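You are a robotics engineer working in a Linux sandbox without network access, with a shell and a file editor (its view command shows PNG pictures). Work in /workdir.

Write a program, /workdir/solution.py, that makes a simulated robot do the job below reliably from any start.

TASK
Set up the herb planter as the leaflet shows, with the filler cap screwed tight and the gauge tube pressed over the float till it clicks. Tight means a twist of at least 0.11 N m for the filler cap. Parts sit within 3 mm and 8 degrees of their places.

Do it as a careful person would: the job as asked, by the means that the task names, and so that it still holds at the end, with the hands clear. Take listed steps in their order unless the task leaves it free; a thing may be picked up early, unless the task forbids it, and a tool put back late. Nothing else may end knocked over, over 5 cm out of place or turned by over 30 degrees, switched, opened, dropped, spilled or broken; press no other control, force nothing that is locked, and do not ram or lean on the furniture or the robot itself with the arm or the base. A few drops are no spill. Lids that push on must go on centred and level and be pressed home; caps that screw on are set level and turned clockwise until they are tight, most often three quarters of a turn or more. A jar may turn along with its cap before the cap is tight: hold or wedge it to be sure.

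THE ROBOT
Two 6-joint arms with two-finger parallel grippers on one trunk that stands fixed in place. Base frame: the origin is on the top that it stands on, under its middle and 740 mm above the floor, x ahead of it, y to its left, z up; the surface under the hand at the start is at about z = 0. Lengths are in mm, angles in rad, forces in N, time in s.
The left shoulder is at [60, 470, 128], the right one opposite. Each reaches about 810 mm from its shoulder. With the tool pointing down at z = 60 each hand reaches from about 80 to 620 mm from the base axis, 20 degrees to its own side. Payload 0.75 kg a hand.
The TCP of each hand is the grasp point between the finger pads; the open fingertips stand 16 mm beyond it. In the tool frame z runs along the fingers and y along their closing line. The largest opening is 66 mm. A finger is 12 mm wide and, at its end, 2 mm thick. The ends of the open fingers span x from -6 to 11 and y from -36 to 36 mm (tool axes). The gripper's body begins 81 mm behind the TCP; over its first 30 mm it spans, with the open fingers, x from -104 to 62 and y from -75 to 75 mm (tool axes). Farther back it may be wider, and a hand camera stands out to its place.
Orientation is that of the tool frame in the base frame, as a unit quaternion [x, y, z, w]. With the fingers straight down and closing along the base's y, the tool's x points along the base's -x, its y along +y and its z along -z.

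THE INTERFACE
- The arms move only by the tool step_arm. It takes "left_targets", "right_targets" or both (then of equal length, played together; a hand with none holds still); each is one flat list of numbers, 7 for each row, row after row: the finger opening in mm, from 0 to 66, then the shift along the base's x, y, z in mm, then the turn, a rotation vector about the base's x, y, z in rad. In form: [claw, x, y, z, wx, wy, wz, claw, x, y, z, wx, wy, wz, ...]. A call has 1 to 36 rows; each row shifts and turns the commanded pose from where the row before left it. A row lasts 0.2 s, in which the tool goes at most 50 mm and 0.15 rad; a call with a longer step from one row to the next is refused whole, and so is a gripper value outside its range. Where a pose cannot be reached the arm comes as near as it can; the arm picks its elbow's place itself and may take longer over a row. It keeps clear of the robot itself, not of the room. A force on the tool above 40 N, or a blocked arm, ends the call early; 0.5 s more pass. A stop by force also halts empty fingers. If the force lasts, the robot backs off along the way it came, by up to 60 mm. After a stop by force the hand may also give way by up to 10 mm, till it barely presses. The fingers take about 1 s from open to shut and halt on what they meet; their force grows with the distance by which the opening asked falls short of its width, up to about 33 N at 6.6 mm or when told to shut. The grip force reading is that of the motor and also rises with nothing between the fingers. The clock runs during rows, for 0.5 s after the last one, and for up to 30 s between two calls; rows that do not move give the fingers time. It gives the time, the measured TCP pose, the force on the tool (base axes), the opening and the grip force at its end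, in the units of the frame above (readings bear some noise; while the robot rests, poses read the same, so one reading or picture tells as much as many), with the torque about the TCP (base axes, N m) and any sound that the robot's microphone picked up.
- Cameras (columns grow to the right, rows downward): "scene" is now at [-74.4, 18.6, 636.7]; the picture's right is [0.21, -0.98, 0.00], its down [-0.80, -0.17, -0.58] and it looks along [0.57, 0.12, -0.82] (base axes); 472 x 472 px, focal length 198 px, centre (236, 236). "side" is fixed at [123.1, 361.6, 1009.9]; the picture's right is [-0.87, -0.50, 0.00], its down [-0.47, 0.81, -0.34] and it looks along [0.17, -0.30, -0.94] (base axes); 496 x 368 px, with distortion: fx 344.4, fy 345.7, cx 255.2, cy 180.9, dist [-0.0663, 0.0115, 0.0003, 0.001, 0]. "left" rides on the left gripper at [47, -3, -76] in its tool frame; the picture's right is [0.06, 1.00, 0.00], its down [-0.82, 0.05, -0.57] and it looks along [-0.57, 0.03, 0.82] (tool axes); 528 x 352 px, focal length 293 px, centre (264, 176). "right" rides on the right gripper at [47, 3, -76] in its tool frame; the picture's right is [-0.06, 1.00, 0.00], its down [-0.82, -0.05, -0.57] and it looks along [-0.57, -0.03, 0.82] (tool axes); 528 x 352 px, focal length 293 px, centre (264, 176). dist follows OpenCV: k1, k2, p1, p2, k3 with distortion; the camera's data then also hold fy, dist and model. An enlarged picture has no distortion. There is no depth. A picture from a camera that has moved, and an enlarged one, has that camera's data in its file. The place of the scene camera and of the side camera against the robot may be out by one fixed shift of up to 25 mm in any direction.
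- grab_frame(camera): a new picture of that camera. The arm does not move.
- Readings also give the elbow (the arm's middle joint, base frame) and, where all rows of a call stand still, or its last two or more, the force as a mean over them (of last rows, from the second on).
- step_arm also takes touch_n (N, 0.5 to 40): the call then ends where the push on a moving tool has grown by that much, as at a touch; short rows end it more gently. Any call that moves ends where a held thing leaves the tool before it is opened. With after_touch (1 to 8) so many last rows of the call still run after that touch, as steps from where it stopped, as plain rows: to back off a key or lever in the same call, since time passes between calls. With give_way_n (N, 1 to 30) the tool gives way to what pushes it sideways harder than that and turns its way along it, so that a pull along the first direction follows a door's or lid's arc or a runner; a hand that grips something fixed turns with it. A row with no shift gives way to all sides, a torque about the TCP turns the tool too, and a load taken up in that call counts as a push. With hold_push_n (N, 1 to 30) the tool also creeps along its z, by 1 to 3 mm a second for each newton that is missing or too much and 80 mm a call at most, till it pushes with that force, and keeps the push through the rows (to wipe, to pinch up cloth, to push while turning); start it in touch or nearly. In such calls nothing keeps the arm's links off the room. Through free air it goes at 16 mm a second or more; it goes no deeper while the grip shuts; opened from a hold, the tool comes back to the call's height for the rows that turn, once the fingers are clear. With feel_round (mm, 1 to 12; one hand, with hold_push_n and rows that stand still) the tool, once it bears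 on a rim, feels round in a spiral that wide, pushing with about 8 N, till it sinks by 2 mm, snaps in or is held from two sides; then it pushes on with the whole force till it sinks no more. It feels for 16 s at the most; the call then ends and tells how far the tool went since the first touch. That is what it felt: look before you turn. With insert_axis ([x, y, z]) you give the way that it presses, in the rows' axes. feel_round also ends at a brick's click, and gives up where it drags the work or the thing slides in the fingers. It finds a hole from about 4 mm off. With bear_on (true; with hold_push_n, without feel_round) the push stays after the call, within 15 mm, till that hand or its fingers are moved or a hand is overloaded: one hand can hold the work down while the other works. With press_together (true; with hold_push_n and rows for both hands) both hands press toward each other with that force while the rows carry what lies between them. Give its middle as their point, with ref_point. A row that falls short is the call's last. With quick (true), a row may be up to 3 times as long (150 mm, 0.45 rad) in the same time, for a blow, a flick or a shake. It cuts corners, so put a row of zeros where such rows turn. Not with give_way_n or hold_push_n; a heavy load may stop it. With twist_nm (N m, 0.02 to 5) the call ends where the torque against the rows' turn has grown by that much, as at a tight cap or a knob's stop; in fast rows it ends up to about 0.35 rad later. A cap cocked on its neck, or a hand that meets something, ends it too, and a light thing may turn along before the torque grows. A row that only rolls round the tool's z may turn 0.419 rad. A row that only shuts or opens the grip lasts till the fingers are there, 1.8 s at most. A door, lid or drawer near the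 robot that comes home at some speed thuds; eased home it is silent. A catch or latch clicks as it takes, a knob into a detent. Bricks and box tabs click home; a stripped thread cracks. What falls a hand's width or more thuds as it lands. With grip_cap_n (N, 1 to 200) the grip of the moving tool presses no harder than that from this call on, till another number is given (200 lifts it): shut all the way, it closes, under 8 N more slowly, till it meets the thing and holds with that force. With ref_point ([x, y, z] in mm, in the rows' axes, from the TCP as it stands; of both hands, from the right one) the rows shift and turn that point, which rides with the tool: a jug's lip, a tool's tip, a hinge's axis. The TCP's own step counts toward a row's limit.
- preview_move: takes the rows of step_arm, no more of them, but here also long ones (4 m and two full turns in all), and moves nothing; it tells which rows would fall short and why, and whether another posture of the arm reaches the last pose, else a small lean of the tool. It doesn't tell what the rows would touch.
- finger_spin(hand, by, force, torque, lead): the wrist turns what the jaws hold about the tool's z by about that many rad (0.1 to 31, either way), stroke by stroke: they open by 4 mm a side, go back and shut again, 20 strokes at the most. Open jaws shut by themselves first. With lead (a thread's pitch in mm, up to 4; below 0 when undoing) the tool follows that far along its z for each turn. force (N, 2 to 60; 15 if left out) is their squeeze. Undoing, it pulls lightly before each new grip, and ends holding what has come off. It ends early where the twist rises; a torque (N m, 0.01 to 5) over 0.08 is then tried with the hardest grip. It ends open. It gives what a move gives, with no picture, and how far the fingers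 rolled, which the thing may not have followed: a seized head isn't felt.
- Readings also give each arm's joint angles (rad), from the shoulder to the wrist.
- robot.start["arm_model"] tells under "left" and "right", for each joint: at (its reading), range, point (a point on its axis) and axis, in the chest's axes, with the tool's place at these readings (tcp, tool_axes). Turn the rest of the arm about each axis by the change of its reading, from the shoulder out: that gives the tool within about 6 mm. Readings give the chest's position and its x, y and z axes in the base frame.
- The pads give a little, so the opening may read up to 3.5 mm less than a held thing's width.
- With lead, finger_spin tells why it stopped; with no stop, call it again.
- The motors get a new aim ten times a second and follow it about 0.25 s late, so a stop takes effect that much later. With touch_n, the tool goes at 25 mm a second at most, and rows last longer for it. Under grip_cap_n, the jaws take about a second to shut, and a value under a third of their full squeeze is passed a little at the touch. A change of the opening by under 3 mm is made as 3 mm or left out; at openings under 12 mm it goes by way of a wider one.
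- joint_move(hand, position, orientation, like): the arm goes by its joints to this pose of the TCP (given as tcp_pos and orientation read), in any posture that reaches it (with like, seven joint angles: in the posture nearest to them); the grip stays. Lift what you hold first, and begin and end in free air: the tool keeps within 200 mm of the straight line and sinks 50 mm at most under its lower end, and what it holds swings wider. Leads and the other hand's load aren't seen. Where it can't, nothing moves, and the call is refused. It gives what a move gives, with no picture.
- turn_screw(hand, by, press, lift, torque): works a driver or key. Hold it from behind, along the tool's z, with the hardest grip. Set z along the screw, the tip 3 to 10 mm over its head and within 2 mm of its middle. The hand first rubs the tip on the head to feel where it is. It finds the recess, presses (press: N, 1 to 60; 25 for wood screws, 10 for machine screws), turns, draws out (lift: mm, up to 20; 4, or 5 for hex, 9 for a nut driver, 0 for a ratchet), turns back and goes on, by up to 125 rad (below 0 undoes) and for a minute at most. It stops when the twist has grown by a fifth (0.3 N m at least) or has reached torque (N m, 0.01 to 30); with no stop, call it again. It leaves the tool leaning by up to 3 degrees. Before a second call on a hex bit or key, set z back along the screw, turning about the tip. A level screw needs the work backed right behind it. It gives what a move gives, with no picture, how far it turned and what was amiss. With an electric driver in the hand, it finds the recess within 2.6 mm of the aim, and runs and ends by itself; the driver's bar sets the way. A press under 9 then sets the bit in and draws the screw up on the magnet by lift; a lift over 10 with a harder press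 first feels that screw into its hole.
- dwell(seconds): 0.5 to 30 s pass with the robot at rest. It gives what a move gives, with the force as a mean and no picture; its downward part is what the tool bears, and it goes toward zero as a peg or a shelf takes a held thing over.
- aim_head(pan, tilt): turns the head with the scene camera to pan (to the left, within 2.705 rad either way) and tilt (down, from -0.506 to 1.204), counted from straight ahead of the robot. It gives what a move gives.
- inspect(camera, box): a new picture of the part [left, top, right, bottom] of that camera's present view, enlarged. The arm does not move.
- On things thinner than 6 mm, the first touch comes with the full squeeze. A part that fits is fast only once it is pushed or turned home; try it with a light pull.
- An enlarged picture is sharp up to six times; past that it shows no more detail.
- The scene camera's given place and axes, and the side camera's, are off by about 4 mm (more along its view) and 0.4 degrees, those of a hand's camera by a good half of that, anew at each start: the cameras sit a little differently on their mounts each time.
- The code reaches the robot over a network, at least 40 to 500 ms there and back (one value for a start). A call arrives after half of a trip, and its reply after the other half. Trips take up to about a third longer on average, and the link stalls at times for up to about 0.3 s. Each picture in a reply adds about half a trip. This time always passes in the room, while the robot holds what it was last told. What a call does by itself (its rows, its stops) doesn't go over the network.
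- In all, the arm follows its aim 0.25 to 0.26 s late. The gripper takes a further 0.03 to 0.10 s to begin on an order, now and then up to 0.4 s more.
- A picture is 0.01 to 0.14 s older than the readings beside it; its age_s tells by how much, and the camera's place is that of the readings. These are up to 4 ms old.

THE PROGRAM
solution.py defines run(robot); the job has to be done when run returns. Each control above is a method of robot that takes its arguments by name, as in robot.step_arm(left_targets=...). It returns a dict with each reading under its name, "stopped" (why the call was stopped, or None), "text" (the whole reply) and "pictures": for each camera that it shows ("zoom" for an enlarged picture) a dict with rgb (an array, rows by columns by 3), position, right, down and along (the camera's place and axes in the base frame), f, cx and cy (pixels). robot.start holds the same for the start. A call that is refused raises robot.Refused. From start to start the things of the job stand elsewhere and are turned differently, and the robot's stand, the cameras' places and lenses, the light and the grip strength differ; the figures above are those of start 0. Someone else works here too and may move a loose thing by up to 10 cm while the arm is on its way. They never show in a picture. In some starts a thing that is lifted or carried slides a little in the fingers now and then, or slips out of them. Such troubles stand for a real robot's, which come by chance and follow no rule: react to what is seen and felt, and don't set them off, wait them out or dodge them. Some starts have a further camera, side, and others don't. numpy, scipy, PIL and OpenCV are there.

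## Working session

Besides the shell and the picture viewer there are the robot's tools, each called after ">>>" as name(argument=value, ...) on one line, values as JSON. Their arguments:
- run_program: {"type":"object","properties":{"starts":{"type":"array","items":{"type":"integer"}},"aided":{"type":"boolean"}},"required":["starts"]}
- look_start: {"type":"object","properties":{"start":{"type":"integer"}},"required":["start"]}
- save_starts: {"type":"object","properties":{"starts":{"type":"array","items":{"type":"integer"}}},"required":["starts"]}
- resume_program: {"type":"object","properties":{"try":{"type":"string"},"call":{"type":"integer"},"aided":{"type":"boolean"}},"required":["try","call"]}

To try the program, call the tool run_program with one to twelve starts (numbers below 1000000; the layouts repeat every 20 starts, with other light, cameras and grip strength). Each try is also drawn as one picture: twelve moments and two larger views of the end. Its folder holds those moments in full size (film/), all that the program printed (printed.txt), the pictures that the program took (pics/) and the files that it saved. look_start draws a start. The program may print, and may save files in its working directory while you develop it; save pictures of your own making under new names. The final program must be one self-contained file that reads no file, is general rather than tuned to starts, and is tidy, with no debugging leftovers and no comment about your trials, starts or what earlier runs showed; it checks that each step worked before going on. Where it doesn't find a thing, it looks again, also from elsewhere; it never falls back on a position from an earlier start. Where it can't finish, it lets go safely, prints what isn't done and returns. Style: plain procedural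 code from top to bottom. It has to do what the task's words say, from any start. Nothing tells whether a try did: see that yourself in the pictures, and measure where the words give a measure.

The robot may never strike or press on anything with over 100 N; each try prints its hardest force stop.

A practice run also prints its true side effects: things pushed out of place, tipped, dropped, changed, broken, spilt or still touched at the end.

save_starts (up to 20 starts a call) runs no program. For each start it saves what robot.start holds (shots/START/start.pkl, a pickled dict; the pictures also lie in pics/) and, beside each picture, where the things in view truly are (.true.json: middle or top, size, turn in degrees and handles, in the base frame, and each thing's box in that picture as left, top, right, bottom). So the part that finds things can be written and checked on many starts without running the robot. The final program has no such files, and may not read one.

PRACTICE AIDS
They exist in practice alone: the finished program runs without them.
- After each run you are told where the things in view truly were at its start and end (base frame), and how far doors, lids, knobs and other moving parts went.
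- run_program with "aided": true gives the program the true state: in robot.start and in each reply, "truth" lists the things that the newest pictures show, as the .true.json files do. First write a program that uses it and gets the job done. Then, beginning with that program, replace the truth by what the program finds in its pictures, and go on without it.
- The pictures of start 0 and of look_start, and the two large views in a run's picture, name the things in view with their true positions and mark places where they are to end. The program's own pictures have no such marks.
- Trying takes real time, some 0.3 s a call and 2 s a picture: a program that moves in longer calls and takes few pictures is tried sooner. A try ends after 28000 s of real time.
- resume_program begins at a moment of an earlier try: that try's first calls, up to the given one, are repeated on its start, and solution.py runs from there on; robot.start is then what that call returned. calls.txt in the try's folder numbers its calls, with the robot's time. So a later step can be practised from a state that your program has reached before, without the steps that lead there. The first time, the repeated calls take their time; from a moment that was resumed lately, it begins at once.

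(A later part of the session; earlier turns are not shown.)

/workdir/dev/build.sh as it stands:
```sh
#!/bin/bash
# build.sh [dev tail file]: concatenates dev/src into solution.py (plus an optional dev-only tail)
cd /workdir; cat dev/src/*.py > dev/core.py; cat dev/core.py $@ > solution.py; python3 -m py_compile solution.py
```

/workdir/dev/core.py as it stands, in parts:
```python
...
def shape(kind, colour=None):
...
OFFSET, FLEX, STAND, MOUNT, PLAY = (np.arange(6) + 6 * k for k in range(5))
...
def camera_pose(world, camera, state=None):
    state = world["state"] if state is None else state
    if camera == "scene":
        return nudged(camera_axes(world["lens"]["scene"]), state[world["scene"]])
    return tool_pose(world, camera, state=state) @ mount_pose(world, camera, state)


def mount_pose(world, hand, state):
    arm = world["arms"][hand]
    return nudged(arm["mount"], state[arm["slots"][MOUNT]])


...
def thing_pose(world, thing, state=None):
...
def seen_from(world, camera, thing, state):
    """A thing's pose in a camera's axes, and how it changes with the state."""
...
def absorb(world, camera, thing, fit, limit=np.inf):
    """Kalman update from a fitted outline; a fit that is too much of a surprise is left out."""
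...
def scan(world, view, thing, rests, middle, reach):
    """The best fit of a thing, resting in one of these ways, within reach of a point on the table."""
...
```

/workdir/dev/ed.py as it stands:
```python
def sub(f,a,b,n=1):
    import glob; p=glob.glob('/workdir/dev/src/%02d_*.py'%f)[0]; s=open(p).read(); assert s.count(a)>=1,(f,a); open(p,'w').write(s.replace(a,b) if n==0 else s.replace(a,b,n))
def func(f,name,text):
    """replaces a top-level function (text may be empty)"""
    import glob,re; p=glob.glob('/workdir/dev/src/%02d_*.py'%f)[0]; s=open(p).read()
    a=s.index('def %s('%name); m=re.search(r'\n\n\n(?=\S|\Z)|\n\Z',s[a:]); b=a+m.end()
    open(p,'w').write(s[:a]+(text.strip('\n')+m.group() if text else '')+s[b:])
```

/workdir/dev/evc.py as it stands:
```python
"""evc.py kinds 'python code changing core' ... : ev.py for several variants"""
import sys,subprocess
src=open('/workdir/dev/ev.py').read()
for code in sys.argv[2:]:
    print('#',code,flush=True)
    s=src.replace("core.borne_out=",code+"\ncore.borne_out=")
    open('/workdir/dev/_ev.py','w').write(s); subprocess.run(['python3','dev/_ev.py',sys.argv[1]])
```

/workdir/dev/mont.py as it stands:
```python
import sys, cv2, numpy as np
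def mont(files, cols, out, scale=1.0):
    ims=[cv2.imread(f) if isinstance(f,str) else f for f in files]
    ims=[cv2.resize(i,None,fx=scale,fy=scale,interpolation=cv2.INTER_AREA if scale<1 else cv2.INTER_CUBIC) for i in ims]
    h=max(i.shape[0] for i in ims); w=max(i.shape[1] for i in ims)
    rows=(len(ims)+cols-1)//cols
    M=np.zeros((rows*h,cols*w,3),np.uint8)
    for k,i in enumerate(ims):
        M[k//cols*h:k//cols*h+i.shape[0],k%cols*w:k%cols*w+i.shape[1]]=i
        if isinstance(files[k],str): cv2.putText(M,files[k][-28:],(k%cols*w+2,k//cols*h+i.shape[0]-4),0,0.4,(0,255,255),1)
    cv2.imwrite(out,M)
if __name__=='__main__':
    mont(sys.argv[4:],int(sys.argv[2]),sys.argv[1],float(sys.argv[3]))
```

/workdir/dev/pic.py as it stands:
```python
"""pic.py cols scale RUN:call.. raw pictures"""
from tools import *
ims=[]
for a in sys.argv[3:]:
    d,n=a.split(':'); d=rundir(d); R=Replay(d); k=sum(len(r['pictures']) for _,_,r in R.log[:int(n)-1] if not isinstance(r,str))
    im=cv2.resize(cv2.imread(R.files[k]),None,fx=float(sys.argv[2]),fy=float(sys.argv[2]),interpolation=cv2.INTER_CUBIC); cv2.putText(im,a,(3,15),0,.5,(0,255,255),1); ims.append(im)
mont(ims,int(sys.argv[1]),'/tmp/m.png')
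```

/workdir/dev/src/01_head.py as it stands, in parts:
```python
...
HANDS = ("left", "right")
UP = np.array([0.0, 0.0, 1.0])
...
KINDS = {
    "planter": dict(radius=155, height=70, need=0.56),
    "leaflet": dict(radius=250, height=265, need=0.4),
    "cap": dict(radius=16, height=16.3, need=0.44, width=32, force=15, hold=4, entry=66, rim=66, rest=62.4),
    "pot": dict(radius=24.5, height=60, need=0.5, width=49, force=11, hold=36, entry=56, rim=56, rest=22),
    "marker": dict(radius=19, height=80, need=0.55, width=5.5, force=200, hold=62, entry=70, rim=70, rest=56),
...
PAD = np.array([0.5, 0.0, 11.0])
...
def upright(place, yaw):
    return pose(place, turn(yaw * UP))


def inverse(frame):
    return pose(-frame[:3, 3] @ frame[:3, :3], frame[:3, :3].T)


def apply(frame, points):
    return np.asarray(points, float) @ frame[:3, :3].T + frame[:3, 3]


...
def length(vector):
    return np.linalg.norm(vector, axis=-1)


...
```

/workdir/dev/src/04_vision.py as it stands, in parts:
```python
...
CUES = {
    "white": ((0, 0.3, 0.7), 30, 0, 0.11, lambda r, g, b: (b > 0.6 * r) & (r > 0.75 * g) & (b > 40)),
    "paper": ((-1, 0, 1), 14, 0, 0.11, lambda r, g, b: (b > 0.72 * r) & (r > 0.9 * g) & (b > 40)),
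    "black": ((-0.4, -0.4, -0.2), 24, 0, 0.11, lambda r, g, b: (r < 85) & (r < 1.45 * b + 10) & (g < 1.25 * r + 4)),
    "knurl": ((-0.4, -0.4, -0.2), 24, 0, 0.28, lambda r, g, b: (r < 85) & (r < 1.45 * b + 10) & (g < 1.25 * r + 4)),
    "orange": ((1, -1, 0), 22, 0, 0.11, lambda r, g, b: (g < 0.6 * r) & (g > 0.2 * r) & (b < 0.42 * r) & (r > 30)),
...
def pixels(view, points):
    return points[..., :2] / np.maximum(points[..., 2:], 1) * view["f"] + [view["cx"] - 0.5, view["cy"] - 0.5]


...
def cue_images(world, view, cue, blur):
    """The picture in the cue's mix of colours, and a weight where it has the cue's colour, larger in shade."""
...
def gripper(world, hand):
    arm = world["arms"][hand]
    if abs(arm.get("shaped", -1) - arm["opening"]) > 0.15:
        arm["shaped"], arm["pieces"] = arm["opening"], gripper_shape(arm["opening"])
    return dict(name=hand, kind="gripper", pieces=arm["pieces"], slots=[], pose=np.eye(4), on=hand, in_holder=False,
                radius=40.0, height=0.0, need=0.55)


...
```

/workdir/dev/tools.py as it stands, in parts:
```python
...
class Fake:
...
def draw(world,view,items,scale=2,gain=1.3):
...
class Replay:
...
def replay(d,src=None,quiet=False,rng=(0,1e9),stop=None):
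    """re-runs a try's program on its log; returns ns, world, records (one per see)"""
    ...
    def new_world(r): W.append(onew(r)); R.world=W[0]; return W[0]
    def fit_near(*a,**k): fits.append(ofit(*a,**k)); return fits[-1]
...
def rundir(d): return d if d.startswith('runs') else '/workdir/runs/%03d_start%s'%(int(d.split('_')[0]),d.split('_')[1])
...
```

View /tmp/m.png

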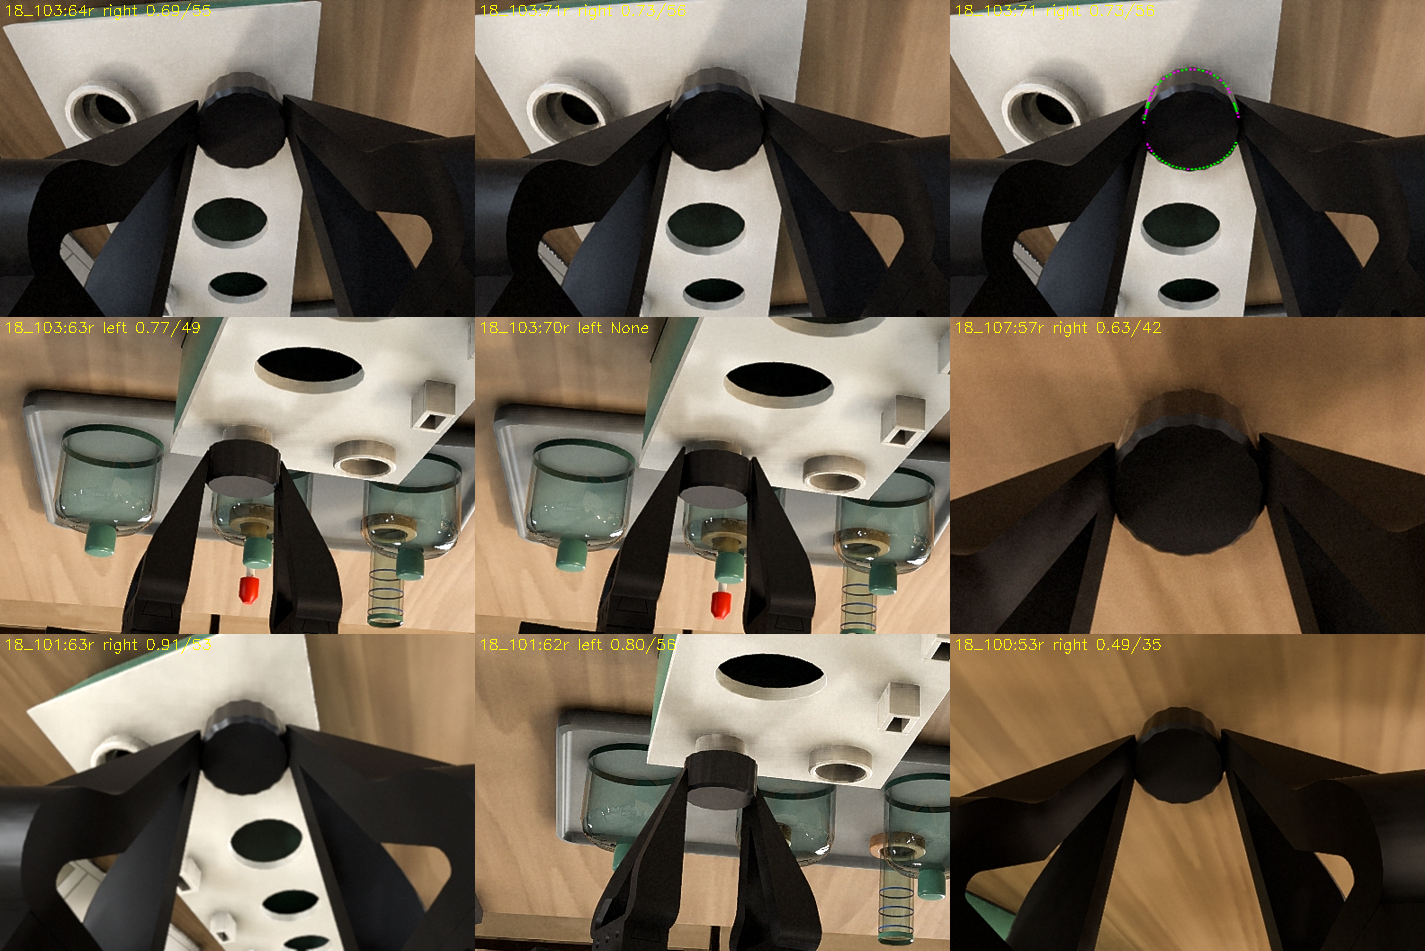

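```bash
cd /workdir
cat > dev/a.py <<'E'
from tools import *
ims=[]
for d in sorted(glob.glob('runs/01[348]_start*')):
    R=Replay(d); k=0; P={'left':[],'right':[]}
    for n,(name,a,r) in enumerate(R.log[:48]):
        if isinstance(r,str): continue
        for c,p in r['pictures'].items():
            if name=='grab_frame' and c in P and len(P[c])<7: P[c].append(dict(p,rgb=cv2.imread(R.files[k])[:,:,::-1]))
            k+=1
    out=[]
    for h in HANDS:
        w=new_world(Fake(R.start))
        g=np.percentile([p['rgb'][...,0]/np.percentile(p['rgb'][...,0],75) for p in P[h]],70,axis=0)
        rgb=np.dstack([np.clip((g-.3)/.4,0,1)*150]*3)
        v=dict(P[h][0],rgb=rgb,camera=h,cues={}); t=gripper(w,h); f=fit_near(w,v,t)
        if f: absorb(w,h,t,f)
        s=w['arms'][h]['slots'][MOUNT]
        out.append('%s'%(f and '%.2f/%d s%.0f %s'%(f['support'],f['count'],f['surprise'],w['state'][s][:3].round(1))))
        if d[-3:] in('112','113','100'): ims.append(draw(w,v,[(t,f['frame'])] if f else [],.8))
    print(d[5:],*out)
mont(ims,3,'/tmp/m.png')
E
python3 dev/a.py
```

```text
013_start14 0.97/151 s1 [ 1.5 -0.7 -0.7] 0.97/150 s4 [-2.9  0.4 -1.5]
013_start18 0.97/154 s2 [ 2.6 -0.6  1.3] 0.97/152 s1 [-0.6 -0.8  1.5]
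013_start3 0.97/150 s2 [ 1.5  1.  -1.6] 0.97/150 s4 [-0.4  0.3 -3.3]
014_start0 0.97/152 s7 [-1.9  0.4  5.4] 0.97/150 s1 [-0.2 -0.8 -1.2]
014_start1 0.97/151 s2 [-0.2 -1.9  1.5] 0.97/151 s7 [ 3.1  1.1 -4.8]
014_start14 0.97/151 s1 [ 1.6 -0.7 -0.7] 0.97/150 s4 [-2.8  0.4 -1.6]
014_start16 0.97/151 s2 [-1.2  0.4  2.1] 0.97/151 s2 [-1.4 -0.8 -0.1]
014_start17 0.97/154 s4 [ 4.5  1.3 -1. ] 0.96/149 s2 [-2.1  0.4  0.7]
014_start19 0.97/149 s1 [ 0.3 -1.1 -2.3] 0.97/150 s4 [-1.9  1.2 -2.7]
014_start2 0.97/150 s2 [ 1.   0.2 -1.7] 0.97/152 s1 [0.2 0.5 0.1]
014_start4 0.97/152 s3 [0.8 2.7 2.4] 0.97/150 s4 [-1.4  1.4 -2.7]
014_start5 0.97/151 s3 [ 0.7 -2.1  0.1] 0.97/154 s5 [0.4 2.7 3.5]
014_start6 0.97/151 s3 [ 1.7  1.7 -0.6] 0.97/151 s6 [ 2.4  0.4 -4.8]
014_start7 0.97/150 s2 [ 1.   0.1 -2.9] 0.97/154 s2 [1.7 1.2 1. ]
014_start9 0.97/151 s3 [ 2.8  0.8 -2.6] 0.97/151 s4 [-2.9  2.3  1.5]
018_start100 0.97/154 s10 [-0.2  0.2  6.8] 0.97/151 s3 [-2.1  3.2  1.2]
018_start101 0.97/150 s2 [ 1.6 -0.6 -1.4] 0.97/151 s5 [-3.3 -1.9  1.1]
018_start103 0.97/151 s3 [-2.1 -0.7  3.3] 0.97/151 s3 [-1.7 -0.7 -0.4]
018_start105 0.97/151 s1 [ 0.7 -2.1  0.1] 0.97/151 s1 [-0.6 -0.7 -1.2]
018_start107 0.97/155 s4 [ 4.9  0.1 -0.9] 0.97/150 s2 [-1.8  0.6 -0.5]
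018_start108 0.97/151 s2 [0.2 2.5 1.7] 0.97/152 s2 [ 0.1 -1.4  0.9]
018_start110 0.97/153 s7 [-1.4 -0.8  6.2] 0.97/151 s3 [ 1.1 -1.  -2.8]
018_start111 0.97/151 s2 [-2.  -0.1  2.3] 0.97/151 s5 [-0.2  0.8 -0.5]
018_start112 0.83/131 s3 [2.2 0.1 3. ] 0.97/156 s13 [ 6.3  3.8 -2.8]
018_start113 0.97/150 s0 [-0.2  1.1 -0.4] 0.97/152 s3 [-1.2  2.3  1.2]
018_start115 0.97/150 s1 [ 1.1  0.4 -2.3] 0.97/153 s4 [1.5 2.  0.1]
018_start118 0.97/151 s2 [0.  0.9 0.9] 0.97/151 s3 [-0.2  1.7  0.2]
```

View /tmp/m.png

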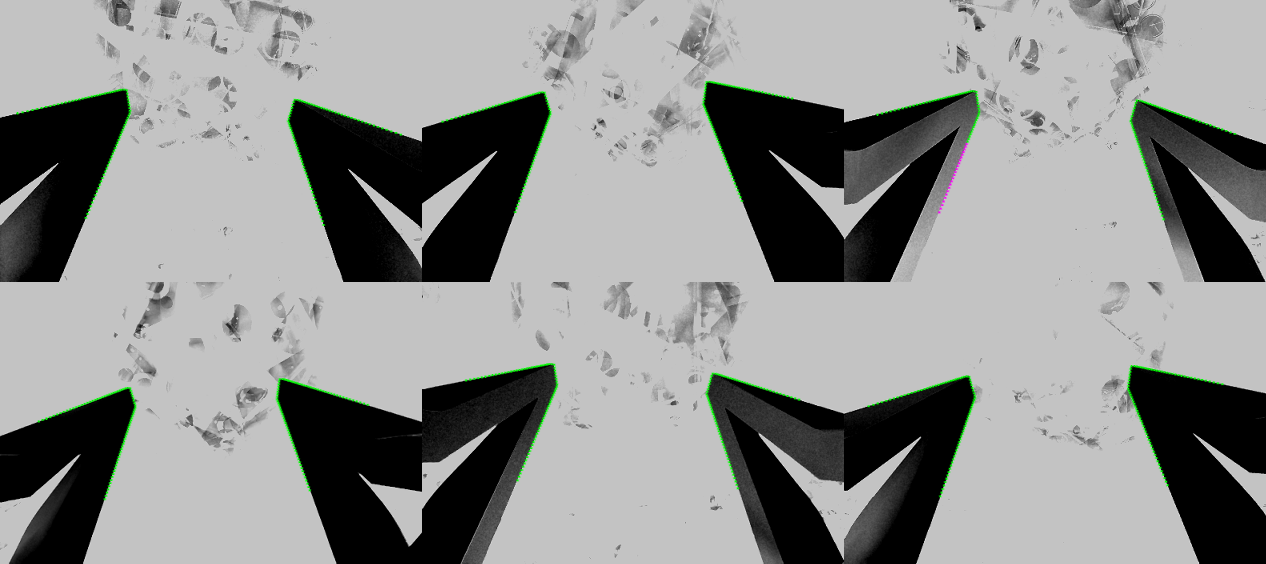

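```bash
cd /workdir; cat > dev/a.py <<'E'
from tools import *
res={}
for d in sorted(glob.glob('runs/01[348]_start*')):
    R=Replay(d); k=0; P={'left':[],'right':[]}
    for n,(name,a,r) in enumerate(R.log[:48]):
        if isinstance(r,str): continue
        for c,p in r['pictures'].items():
            if name=='grab_frame' and c in P and len(P[c])<7: P[c].append(dict(p,rgb=cv2.imread(R.files[k])[:,:,::-1].copy()))
            k+=1
    for h in HANDS:
        def fit(rgb):
            w=new_world(Fake(R.start)); v=dict(P[h][0],rgb=rgb,camera=h,cues={}); t=gripper(w,h); f=fit_near(w,v,t)
            if not f: return np.array([0,np.nan,np.nan,np.nan])
            absorb(w,h,t,f); return np.append(f['support'],apply(inverse(mount_pose(w,h,w['state'])),PAD))
        S=np.array([fit(p['rgb']) for p in P[h]]); ref=np.median(S[S[:,0]>S[:,0].max()-.08],0); ref[0]=0
        G=np.array([p['rgb']@[2.,0,-1] for p in P[h]]); G/=np.percentile(G,75,axis=(1,2),keepdims=True)
        for name,g in dict(p70=np.clip((np.percentile(G,70,axis=0)-.3)/.4,0,1),med=np.clip((np.median(G,0)-.25)/.4,0,1),mean=np.clip((G.mean(0)-.2)/.5,0,1),meanraw=G.mean(0)*.5,p70raw=np.percentile(G,70,axis=0)*.4).items():
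            res.setdefault(name,[]).append(fit(np.dstack([g*150]*3))-ref)
for k,v in res.items():
    v=np.array(v); print(k,np.sort(v[:,0])[:4],v[:,1:].mean(0),v[:,1:].std(0),np.abs(v[:,1:]).max(0))
E
python3 dev/a.py
```

```text
p70 [0.95 0.96 0.97 0.97] [-0.01 -0.01  0.08] [0.04 0.09 0.2 ] [0.11 0.3  0.67]
med [0.93 0.94 0.94 0.95] [-0.   -0.06  0.2 ] [0.04 0.11 0.22] [0.11 0.38 0.97]
mean [0.96 0.97 0.97 0.97] [-0.01 -0.01  0.11] [0.03 0.09 0.19] [0.1  0.22 0.51]
meanraw [0.97 0.97 0.97 0.97] [ 0.    0.02 -0.01] [0.03 0.06 0.09] [0.09 0.18 0.33]
p70raw [0.97 0.97 0.97 0.97] [ 0.    0.02 -0.03] [0.03 0.06 0.1 ] [0.1  0.18 0.31]
```

```bash
cd /workdir; python3 - <<'E'
s=open('dev/a.py').read()
a=s.index("        G=np.array"); b=s.index("for k,v in res")
s=s[:a]+'''        old=CUES['black']
        for name,c in dict(a=30,b=50,c=80).items():
            CUES['black']=((-2,0,1),c,0,.11,lambda r,g,b:r<150)
            res.setdefault(name,[]).append(fit(np.mean([p['rgb'] for p in P[h]],0))-ref)
        CUES['black']=old
'''+s[b:]
open('dev/a.py','w').write(s)
E
python3 dev/a.py; grep -c "" runs/018_start112/trace.txt; head -60 runs/018_start112/trace.txt | cut -c1-170
```

```text
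a [0.   0.68 0.97 0.97] [nan nan nan] [nan nan nan] [nan nan nan]
b [0.95 0.97 0.97 0.97] [-0.    0.01 -0.02] [0.03 0.06 0.09] [0.1  0.22 0.37]
c [0.93 0.97 0.97 0.97] [-0.    0.02 -0.02] [0.03 0.06 0.1 ] [0.1  0.22 0.37]
176

3 s:
4 s: pl 0.98 s14 0.3 |
5 s:
6 s:
7 s:
8 s:
9 s:
11 l: pl 0.95 s2 13.0 | left 0.96 s2 3.6 |
13 l: pl 0.97 s4 1.9 | left 0.86 s1 0.1 |
15 l: pl 0.97 s5 1.6 | left 0.61 s4 0.1 |
17 l: left 0.85 s2 0.0 | orangeP 0.97 s7 5.1 z5.0 l0.3 err(6 -1 0) t0 | orangeM 0.95 s3 0.3 z5.0 l0.4 err(6 -0 -0) t0 | NO blueP 0.56 s-1 0.0 | blueM 0.96 s10 0.3 z5.0 l0
19 l: pl 0.79 s2 0.6 | left 0.85 s1 0.0 | orangeP 0.83 s5 0.9 z5.2 l0.3 err(4 -1 0) t0 | blueP 0.89 s2 0.4 z5.2 l0.1 err(4 -1 0) t0 | blueM 0.95 s5 0.7 z4.8 l0.7 err(5 -2
21 l: pl 0.96 s3 1.5 | left 0.80 s1 0.0 | orangeP 0.87 s5 0.2 z5.2 l0.2 err(3 -2 0) t0 | orangeM 0.95 s2 0.2 z4.9 l0.5 err(4 -1 -0) t0 | blueP 0.87 s4 0.1 z5.2 l0.1 err(4
23 l: pl 0.86 s4 1.7 | left 0.85 s2 0.1 | orangeP 0.75 s3 0.5 z5.3 l0.2 err(5 -3 0) t0 | orangeM 0.85 s0 0.1 z4.8 l0.6 err(5 -2 -0) t0 | blueP 0.68 s1 0.2 z5.2 l0.1 err(5
25 r: pl 0.92 s7 24.2 | right 0.82 s28 5.2 |
27 r: pl 0.94 s33/0.94 s12 3.7 | right 0.89 s6 0.2 |
29 r: pl 0.95 s82/0.96 s17 10.1 | NO right 0.79 s609 0.0 |
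31 r: pl 0.89 s9 8.0 | NO right 0.82 s656 0.0 | cap 0.71 s20 5.4 z5.6 l0.2 err(-6 -3 1) t0 | float 0.91 s9 1.5 z4.7 l0.1 err(-7 -4 -1) t0 | NO tube 0.45 s-1 0.0 | cloche 
33 r: NO pl 0.47 s-1 0.0 | right 0.86 s3 0.2 | float 0.86 s4 1.8 z5.0 l0.2 err(-8 -4 -1) t0 | tube 0.45 s1 0.3 z5.1 l0.3 err(-7 -6 0) t0 | cloche 1 0.71 s5 0.8 z5.1 l0.4 
35 r: right 0.88 s3 0.0 | cap 0.62 s27 4.9 z6.3 l0.2 err(-7 -1 1) t0 | float 0.82 s29 1.4 z5.3 l0.3 err(-7 -3 -0) t0 | tube 0.26 s1 0.2 z4.9 l0.3 err(-6 -5 -0) t0 | cloch
37 r: pl 0.76 s101/0.77 s36 9.4 | right 0.87 s4 0.0 | cloche 1 0.59 s20 4.4 z5.5 l0.6 err(-3 -2 0) t0 | cloche 2 0.79 s10 1.2 z5.1 l0.5 err(-3 -0 0) t0 | cloche 3 0.74 s9
37 ## grasp right cap
40 r: NO cap 0.51 s-1 0.0 |
40 >> cap: it is not where it was
43 ## search cap
44 s: pl 0.98 s3 0.3 |
45 s: pl 0.97 s3 0.1 | NO cap 0.11 s-1 0.0 |
46 l: pl 0.88 s11 0.7 | NO cap 0.33 s-1 0.0 |
47 r: pl 0.83 s13 1.4 | NO cap 0.00 s-1 0.0 |
48 s:
49 s:
50 s:
51 s:
52 s:
53 s:
54 s:
55 s:
56 s:
57 s:
58 s:
58 ## grasp right cap
61 r: cap 0.63 s481/0.68 s43 35.4 z-2.2 l0.2 err(4 -0 -7) t0 |
63 r: cap 0.56 s2 2.2 z-0.5 l0.1 err(3 -0 -5) t0 |
65 !!   stopped in row 4 (right hand): the force on the tool passed its limit 
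65 >> cap: stopped in row 4 (right hand): the force on the tool passed its limit at 41 N (the readings are from after the stop); the commanded pose is now the measured on
68 ## search cap
69 s: pl 0.98 s1 0.0 |
70 s: pl 0.97 s2 0.0 | NO cap 0.10 s-1 0.0 |
71 l: pl 0.88 s2 0.1 | NO cap 0.32 s-1 0.0 |
72 r: pl 0.83 s8 3.6 | NO cap 0.01 s-1 0.0 |
73 s:
73 ## grasp right cap
76 r: cap 0.63 s447/0.64 s41 34.3 z-1.8 l0.3 err(4 0 -7) t0 |
78 r: cap 0.56 s2 1.6 z-0.7 l0.3 err(3 0 -6) t0 |
80 !!   stopped in row 4 (right hand): the force on the tool passed its limit 
80 >> cap: stopped in row 4 (right hand): the force on the tool passed its limit at 43 N (the readings are from after the stop); the commanded pose is now the measured on
83 ## search cap
84 s: pl 0.98 s0 0.0 |
85 s: pl 0.97 s1 0.0 | NO cap 0.02 s-1 0.0 |
```

```bash
cd /workdir; cat > dev/mkf.py <<'E'
"""mkf.py RUN..: saves the survey tiles with the world after calibration (ds/f_RUN.pkl)"""
from tools import *
for n in sys.argv[1:]:
    d=rundir(n); ns,w,recs=replay(d,quiet=True,stop=37); R=Replay(d); k=0; V=[]; T={}
    for i,(name,a,r) in enumerate(R.log[:37]):
        for x in r.get('truth') or []:
            if not any(y['name']==x['name'] and length(np.subtract(y['centre'],x['centre']))<20 for y in T.values()): T[len(T)]=x
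        for c,p in r['pictures'].items():
            if c=='scene': V.append(dict(p,rgb=cv2.imread(R.files[k])[:,:,::-1].copy(),camera=c,cues={}))
            k+=1
    w.update(robot=None,reply=None); pickle.dump((w,V[-4:],list(T.values())),open(f'ds/f_{n}.pkl','wb')); print(n,len(V),len(T),[t['name'] for t in w['things'].values() if t['pose'] is None])
E
python3 dev/mkf.py 14_{0,1,2,4,5,6,7,9,14,16,17,19} 18_{100,101,103,105,107,108,110,111,112,113,115,118} 13_{3,18} 2>&1 | grep -v -e END -e '^$' | tr '\n' ';'
```

```text
14_0 0 16 [];14_1 0 16 [];14_2 0 16 [];14_4 0 16 [];14_5 0 16 [];14_6 0 16 [];14_7 0 16 [];14_9 0 16 [];14_14 0 16 [];14_16 0 16 [];14_17 0 16 [];14_19 0 16 [];18_100 0 16 [];18_101 0 16 [];18_103 0 16 [];18_105 0 16 [];18_107 0 16 [];18_108 0 16 [];18_110 0 16 [];18_111 0 16 [];18_112 0 16 [];18_113 0 16 [];18_115 0 16 [];18_118 0 16 [];13_3 0 16 [];13_18 0 16 [];
```

```bash
cd /workdir; sed -i "s/if c=='scene': V.append(dict(p,rgb=cv2.imread(R.files\[k\])\[:,:,::-1\].copy(),camera=c/if a['camera']=='scene': V.append(dict(p,rgb=cv2.imread(R.files[k])[:,:,::-1].copy(),camera='scene'/" dev/mkf.py
(python3 dev/mkf.py 14_{0,1,2,4,5,6,7,9,14,16,17,19} 13_3 & python3 dev/mkf.py 18_{100,101,103,105,107,108,110,111,112,113,115,118} 13_18; wait) 2>&1 | grep -v -e END -e '^$' | tr '\n' ';'
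cd dev; python3 - <<'E'
from ed import *
sub(4,'''"black": ((-0.4, -0.4, -0.2), 24, 0, 0.11, lambda r, g, b: (r < 85) & (r < 1.45 * b + 10) & (g < 1.25 * r + 4)),''','''"black": ((-2, 0, 1), 60, 0, 0.11, lambda r, g, b: r < 150),''')
E
cd ..; dev/build.sh dev/log.py
cat > dev/evf.py <<'E'
"""evf.py kinds ['code']: scene search on the survey tiles: best true and best false fit"""
from tools import *
from multiprocessing import Pool
kinds=sys.argv[1].split(',')
exec((sys.argv[2:] or [''])[0])
F=[]; of=core.fit_outline
def f2(*a,**k): F.append((of(*a,**k),a[1])); return F[-1][0]
core.fit_outline=f2
def one(f):
    w,V,T=pickle.load(open(f,'rb')); out=[]; m=thing_pose(w,w['things']['planter'])[:2,3]
    for n,t in w['things'].items():
        t.update(KINDS[t['kind']],pieces=shape(t['kind'],n.split()[0]))
    for n,t in w['things'].items():
        if t['kind'] not in kinds: continue
        F.clear(); P=thing_pose(w,t)[:3,3]; t['in_holder']=t['kind'] in('marker','float','tube')
        rests=[upright(2.5*UP,np.radians(y)) for y in (range(-120,-59,15) if t['kind']=='marker' else [0])]
        for v,s in zip(V,(-420,-260,240,400)): scan(w,v,t,rests,np.array([350,m[1]+s]),148)
        G=[(length(apply(camera_pose(w,'scene'),x['frame'][:3,3])[:2]-P[:2])<14,x['support']*x['count'],x['support'],x['count']) for x,v in F if x and x['count']>18]
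        out.append((t['kind'],f[5:-4],max([g[1:] for g in G if g[0]]+[(0,0,0)]),max([g[1:] for g in G if not g[0]]+[(0,0,0)])))
    return out
if __name__=='__main__':
    R=sum(Pool(2).map(one,sorted(glob.glob('ds/f_*.pkl'))),[])
    for k in kinds:
        r=[x for x in R if x[0]==k]
        print(k,'need',KINDS[k]['need'],'true',*['%s=%.2f/%d'%(x[1],*x[2][1:]) for x in sorted(r,key=lambda x:x[2][1])[:5]],'med %.2f'%np.median([x[2][1] for x in r]))
        print('   false',*['%s=%.2f/%d'%(x[1],*x[3][1:]) for x in sorted(r,key=lambda x:-x[3][1])[:5]],'wins',[x[1] for x in r if x[3][0]>.8*x[2][0]])
E
time python3 dev/evf.py cap,float,tube,cloche,pot,marker
```

```text
14_0 7 16 [];14_1 7 16 [];14_2 7 16 [];14_4 7 16 [];14_5 7 16 [];14_6 7 16 [];14_7 7 16 [];14_9 7 16 [];14_14 7 16 [];14_16 7 16 [];14_17 7 16 [];14_19 7 16 [];13_3 7 16 [];18_100 7 16 [];18_101 7 16 [];18_103 7 16 [];18_105 7 16 [];18_107 7 16 [];18_108 7 16 [];18_110 7 16 [];18_111 7 16 [];18_112 7 16 [];18_113 7 16 [];18_115 7 16 [];18_118 7 16 [];13_18 7 16 [];cap need 0.44 true 18_113=0.00/0 18_107=0.79/74 18_112=0.79/74 18_105=0.87/82 18_115=0.88/83 med 0.95
   false 13_18=0.51/48 14_6=0.47/44 18_105=0.45/42 18_118=0.45/42 18_101=0.44/41 wins ['18_113']
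float need 0.5 true 18_113=0.78/58 18_112=0.82/61 13_18=0.84/62 14_16=0.92/68 14_17=0.92/68 med 0.95
   false 13_18=0.00/0 13_3=0.00/0 14_0=0.00/0 14_1=0.00/0 14_14=0.00/0 wins []
tube need 0.42 true 18_115=0.40/66 14_5=0.44/74 14_2=0.47/78 14_6=0.47/78 14_17=0.51/85 med 0.55
   false 14_0=0.20/34 14_7=0.14/23 18_111=0.14/23 18_108=0.13/21 13_18=0.00/0 wins []
cloche need 0.42 true 18_107=0.73/153 18_100=0.73/155 18_107=0.74/156 14_1=0.74/155 14_2=0.75/158 med 0.83
   false 14_6=0.20/40 18_103=0.20/37 18_103=0.20/37 18_103=0.20/37 13_18=0.20/36 wins []
pot need 0.5 true 18_113=0.69/107 18_105=0.71/110 18_113=0.77/119 14_4=0.79/123 18_100=0.80/122 med 0.85
   false 14_16=0.14/19 18_108=0.14/19 18_111=0.14/19 13_18=0.00/0 13_18=0.00/0 wins []
marker need 0.55 true 18_100=0.78/82 14_1=0.78/83 18_105=0.79/82 18_107=0.79/84 18_112=0.86/88 med 0.95
   false 18_105=0.49/44 18_105=0.46/42 14_0=0.46/39 18_118=0.42/39 13_18=0.42/39 wins []
real	2m18.021s
user	4m16.826s
sys	0m1.924s
```

```bash
cd /workdir; cat > dev/a.py <<'E'
from tools import *
ims=[]
for n in ('18_113','18_112','18_107'):
    w,V,T=pickle.load(open(f'ds/f_{n}.pkl','rb')); t=w['things']['cap']; print(thing_pose(w,t)[:3,3],[x['centre'] for x in T if 'cap' in x['name']])
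    for v in V[:2]: ims.append(draw(w,v,[(t,seen_from(w,'scene',t,w['state'])[0])],1))
mont(ims,3,'/tmp/m.png')
E
python3 dev/a.py; cp /tmp/m.png /tmp/m1.png; python3 dev/pic.py 3 1 18_112:48 18_112:49 18_112:73
```

```text
[ 293.87 -325.33    5.73] [[291.0, -328.0, 13.0]]
[ 243.8  -315.45    6.27] [[247.0, -317.0, 13.0]]
[ 278.24 -242.33    5.32] [[275.0, -245.0, 13.0]]
```

View /tmp/m.png

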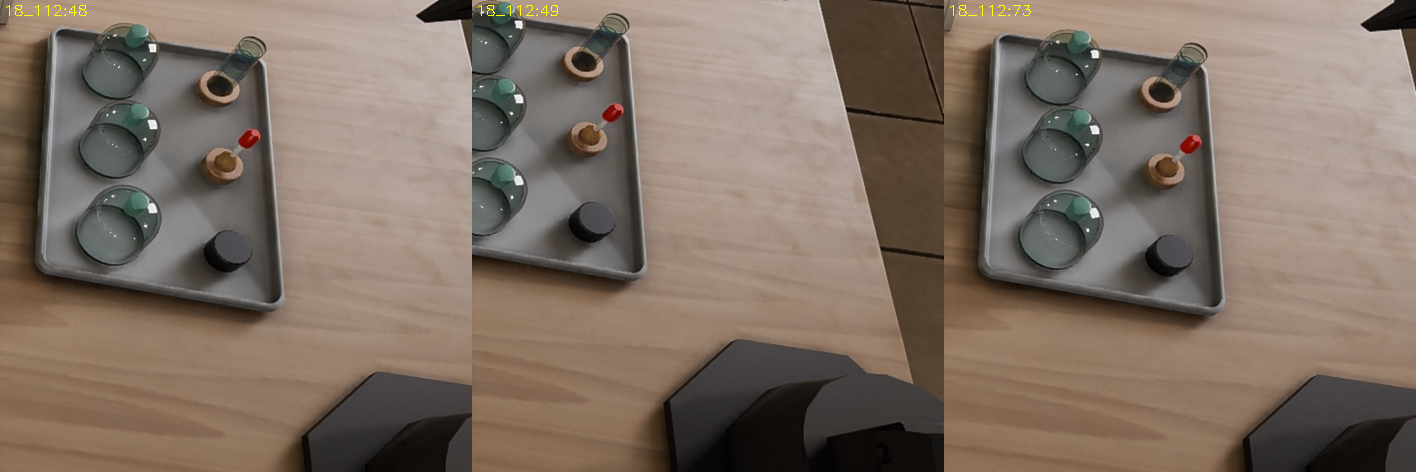

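```bash
cd /workdir; cat > dev/a.py <<'E'
from tools import *
ims=[]
osl=core.slide
for n in ('18_113','18_112','18_107'):
    w,V,T=pickle.load(open(f'ds/f_{n}.pkl','rb')); t=w['things']['cap']; print(n,w['white']['scene'],thing_pose(w,t)[:3,3]); m=thing_pose(w,w['things']['planter'])[:2,3]
    def sl(*a):
        r=osl(*a); print('%.2f'%r[0],apply(camera_pose(w,'scene'),r[1][:3,3])[:2].round(),end=' '); return r
    core.slide=sl
    for v,s in zip(V[:1],(-420,-260)):
        f=scan(w,v,t,[upright(2.5*UP,0)],np.array([350,m[1]+s]),148); print(f and f['support'])
        fr=seen_from(w,'scene',t,w['state'])[0]; u=pixels(v,apply(fr,[0,0,8])).astype(int); im,ok=cue_images(w,v,'knurl',0)
        c=lambda x: cv2.resize(x[max(u[1]-60,0):u[1]+60,max(u[0]-60,0):u[0]+60],(360,360))
        ims+=[c(v['rgb'][...,::-1]),c(np.dstack([ok*100]*3).astype('u1'))]
        print(v['rgb'][u[1],u[0]-30:u[0]+30:6]/w['white']['scene'] @ [1,0,0])
mont(ims,4,'/tmp/m.png')
E
python3 dev/a.py
```

```text
18_113 [1.08 1.03 1.  ] [ 293.87 -325.33    5.73]
0.24 [ 294. -363.] 0.23 [ 388. -355.] 0.20 [ 492. -357.] 0.81 [ 278. -307.] 0.49 [ 392. -247.] 0.44 [ 486. -327.] 0.23 [ 220. -197.] 0.50 [ 316. -241.] 0.44 [ 490. -219.] 0.4520547945205479
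[53.92  4.65 10.23 13.01 61.35 64.14 63.21 65.07 66.   66.93]
18_112 [1.16 1.17 1.21] [ 243.8  -315.45    6.27]
0.00 [ 250. -461.] 0.00 [ 350. -461.] 0.00 [ 450. -461.] 0.72 [ 246. -319.] 0.40 [ 320. -311.] 0.54 [ 406. -313.] 0.77 [ 228. -297.] 0.49 [ 352. -251.] 0.50 [ 406. -311.] 0.7872340425531915
[54.14 10.31 11.17 21.49 65.32 65.32 66.18 67.04 70.47 68.75]
18_107 [1.09 1.06 1.02] [ 278.24 -242.33    5.32]
0.07 [ 300. -292.] 0.07 [ 306. -294.] 0.08 [ 466. -296.] 0.86 [ 278. -244.] 0.38 [ 342. -264.] 0.45 [ 494. -268.] 0.29 [ 298. -182.] 0.33 [ 316. -140.] 0.45 [ 486. -160.] 0.7872340425531915
[70.44 64.03 15.55 32.02 22.87 23.78 21.04 27.44 23.78 26.53]
```

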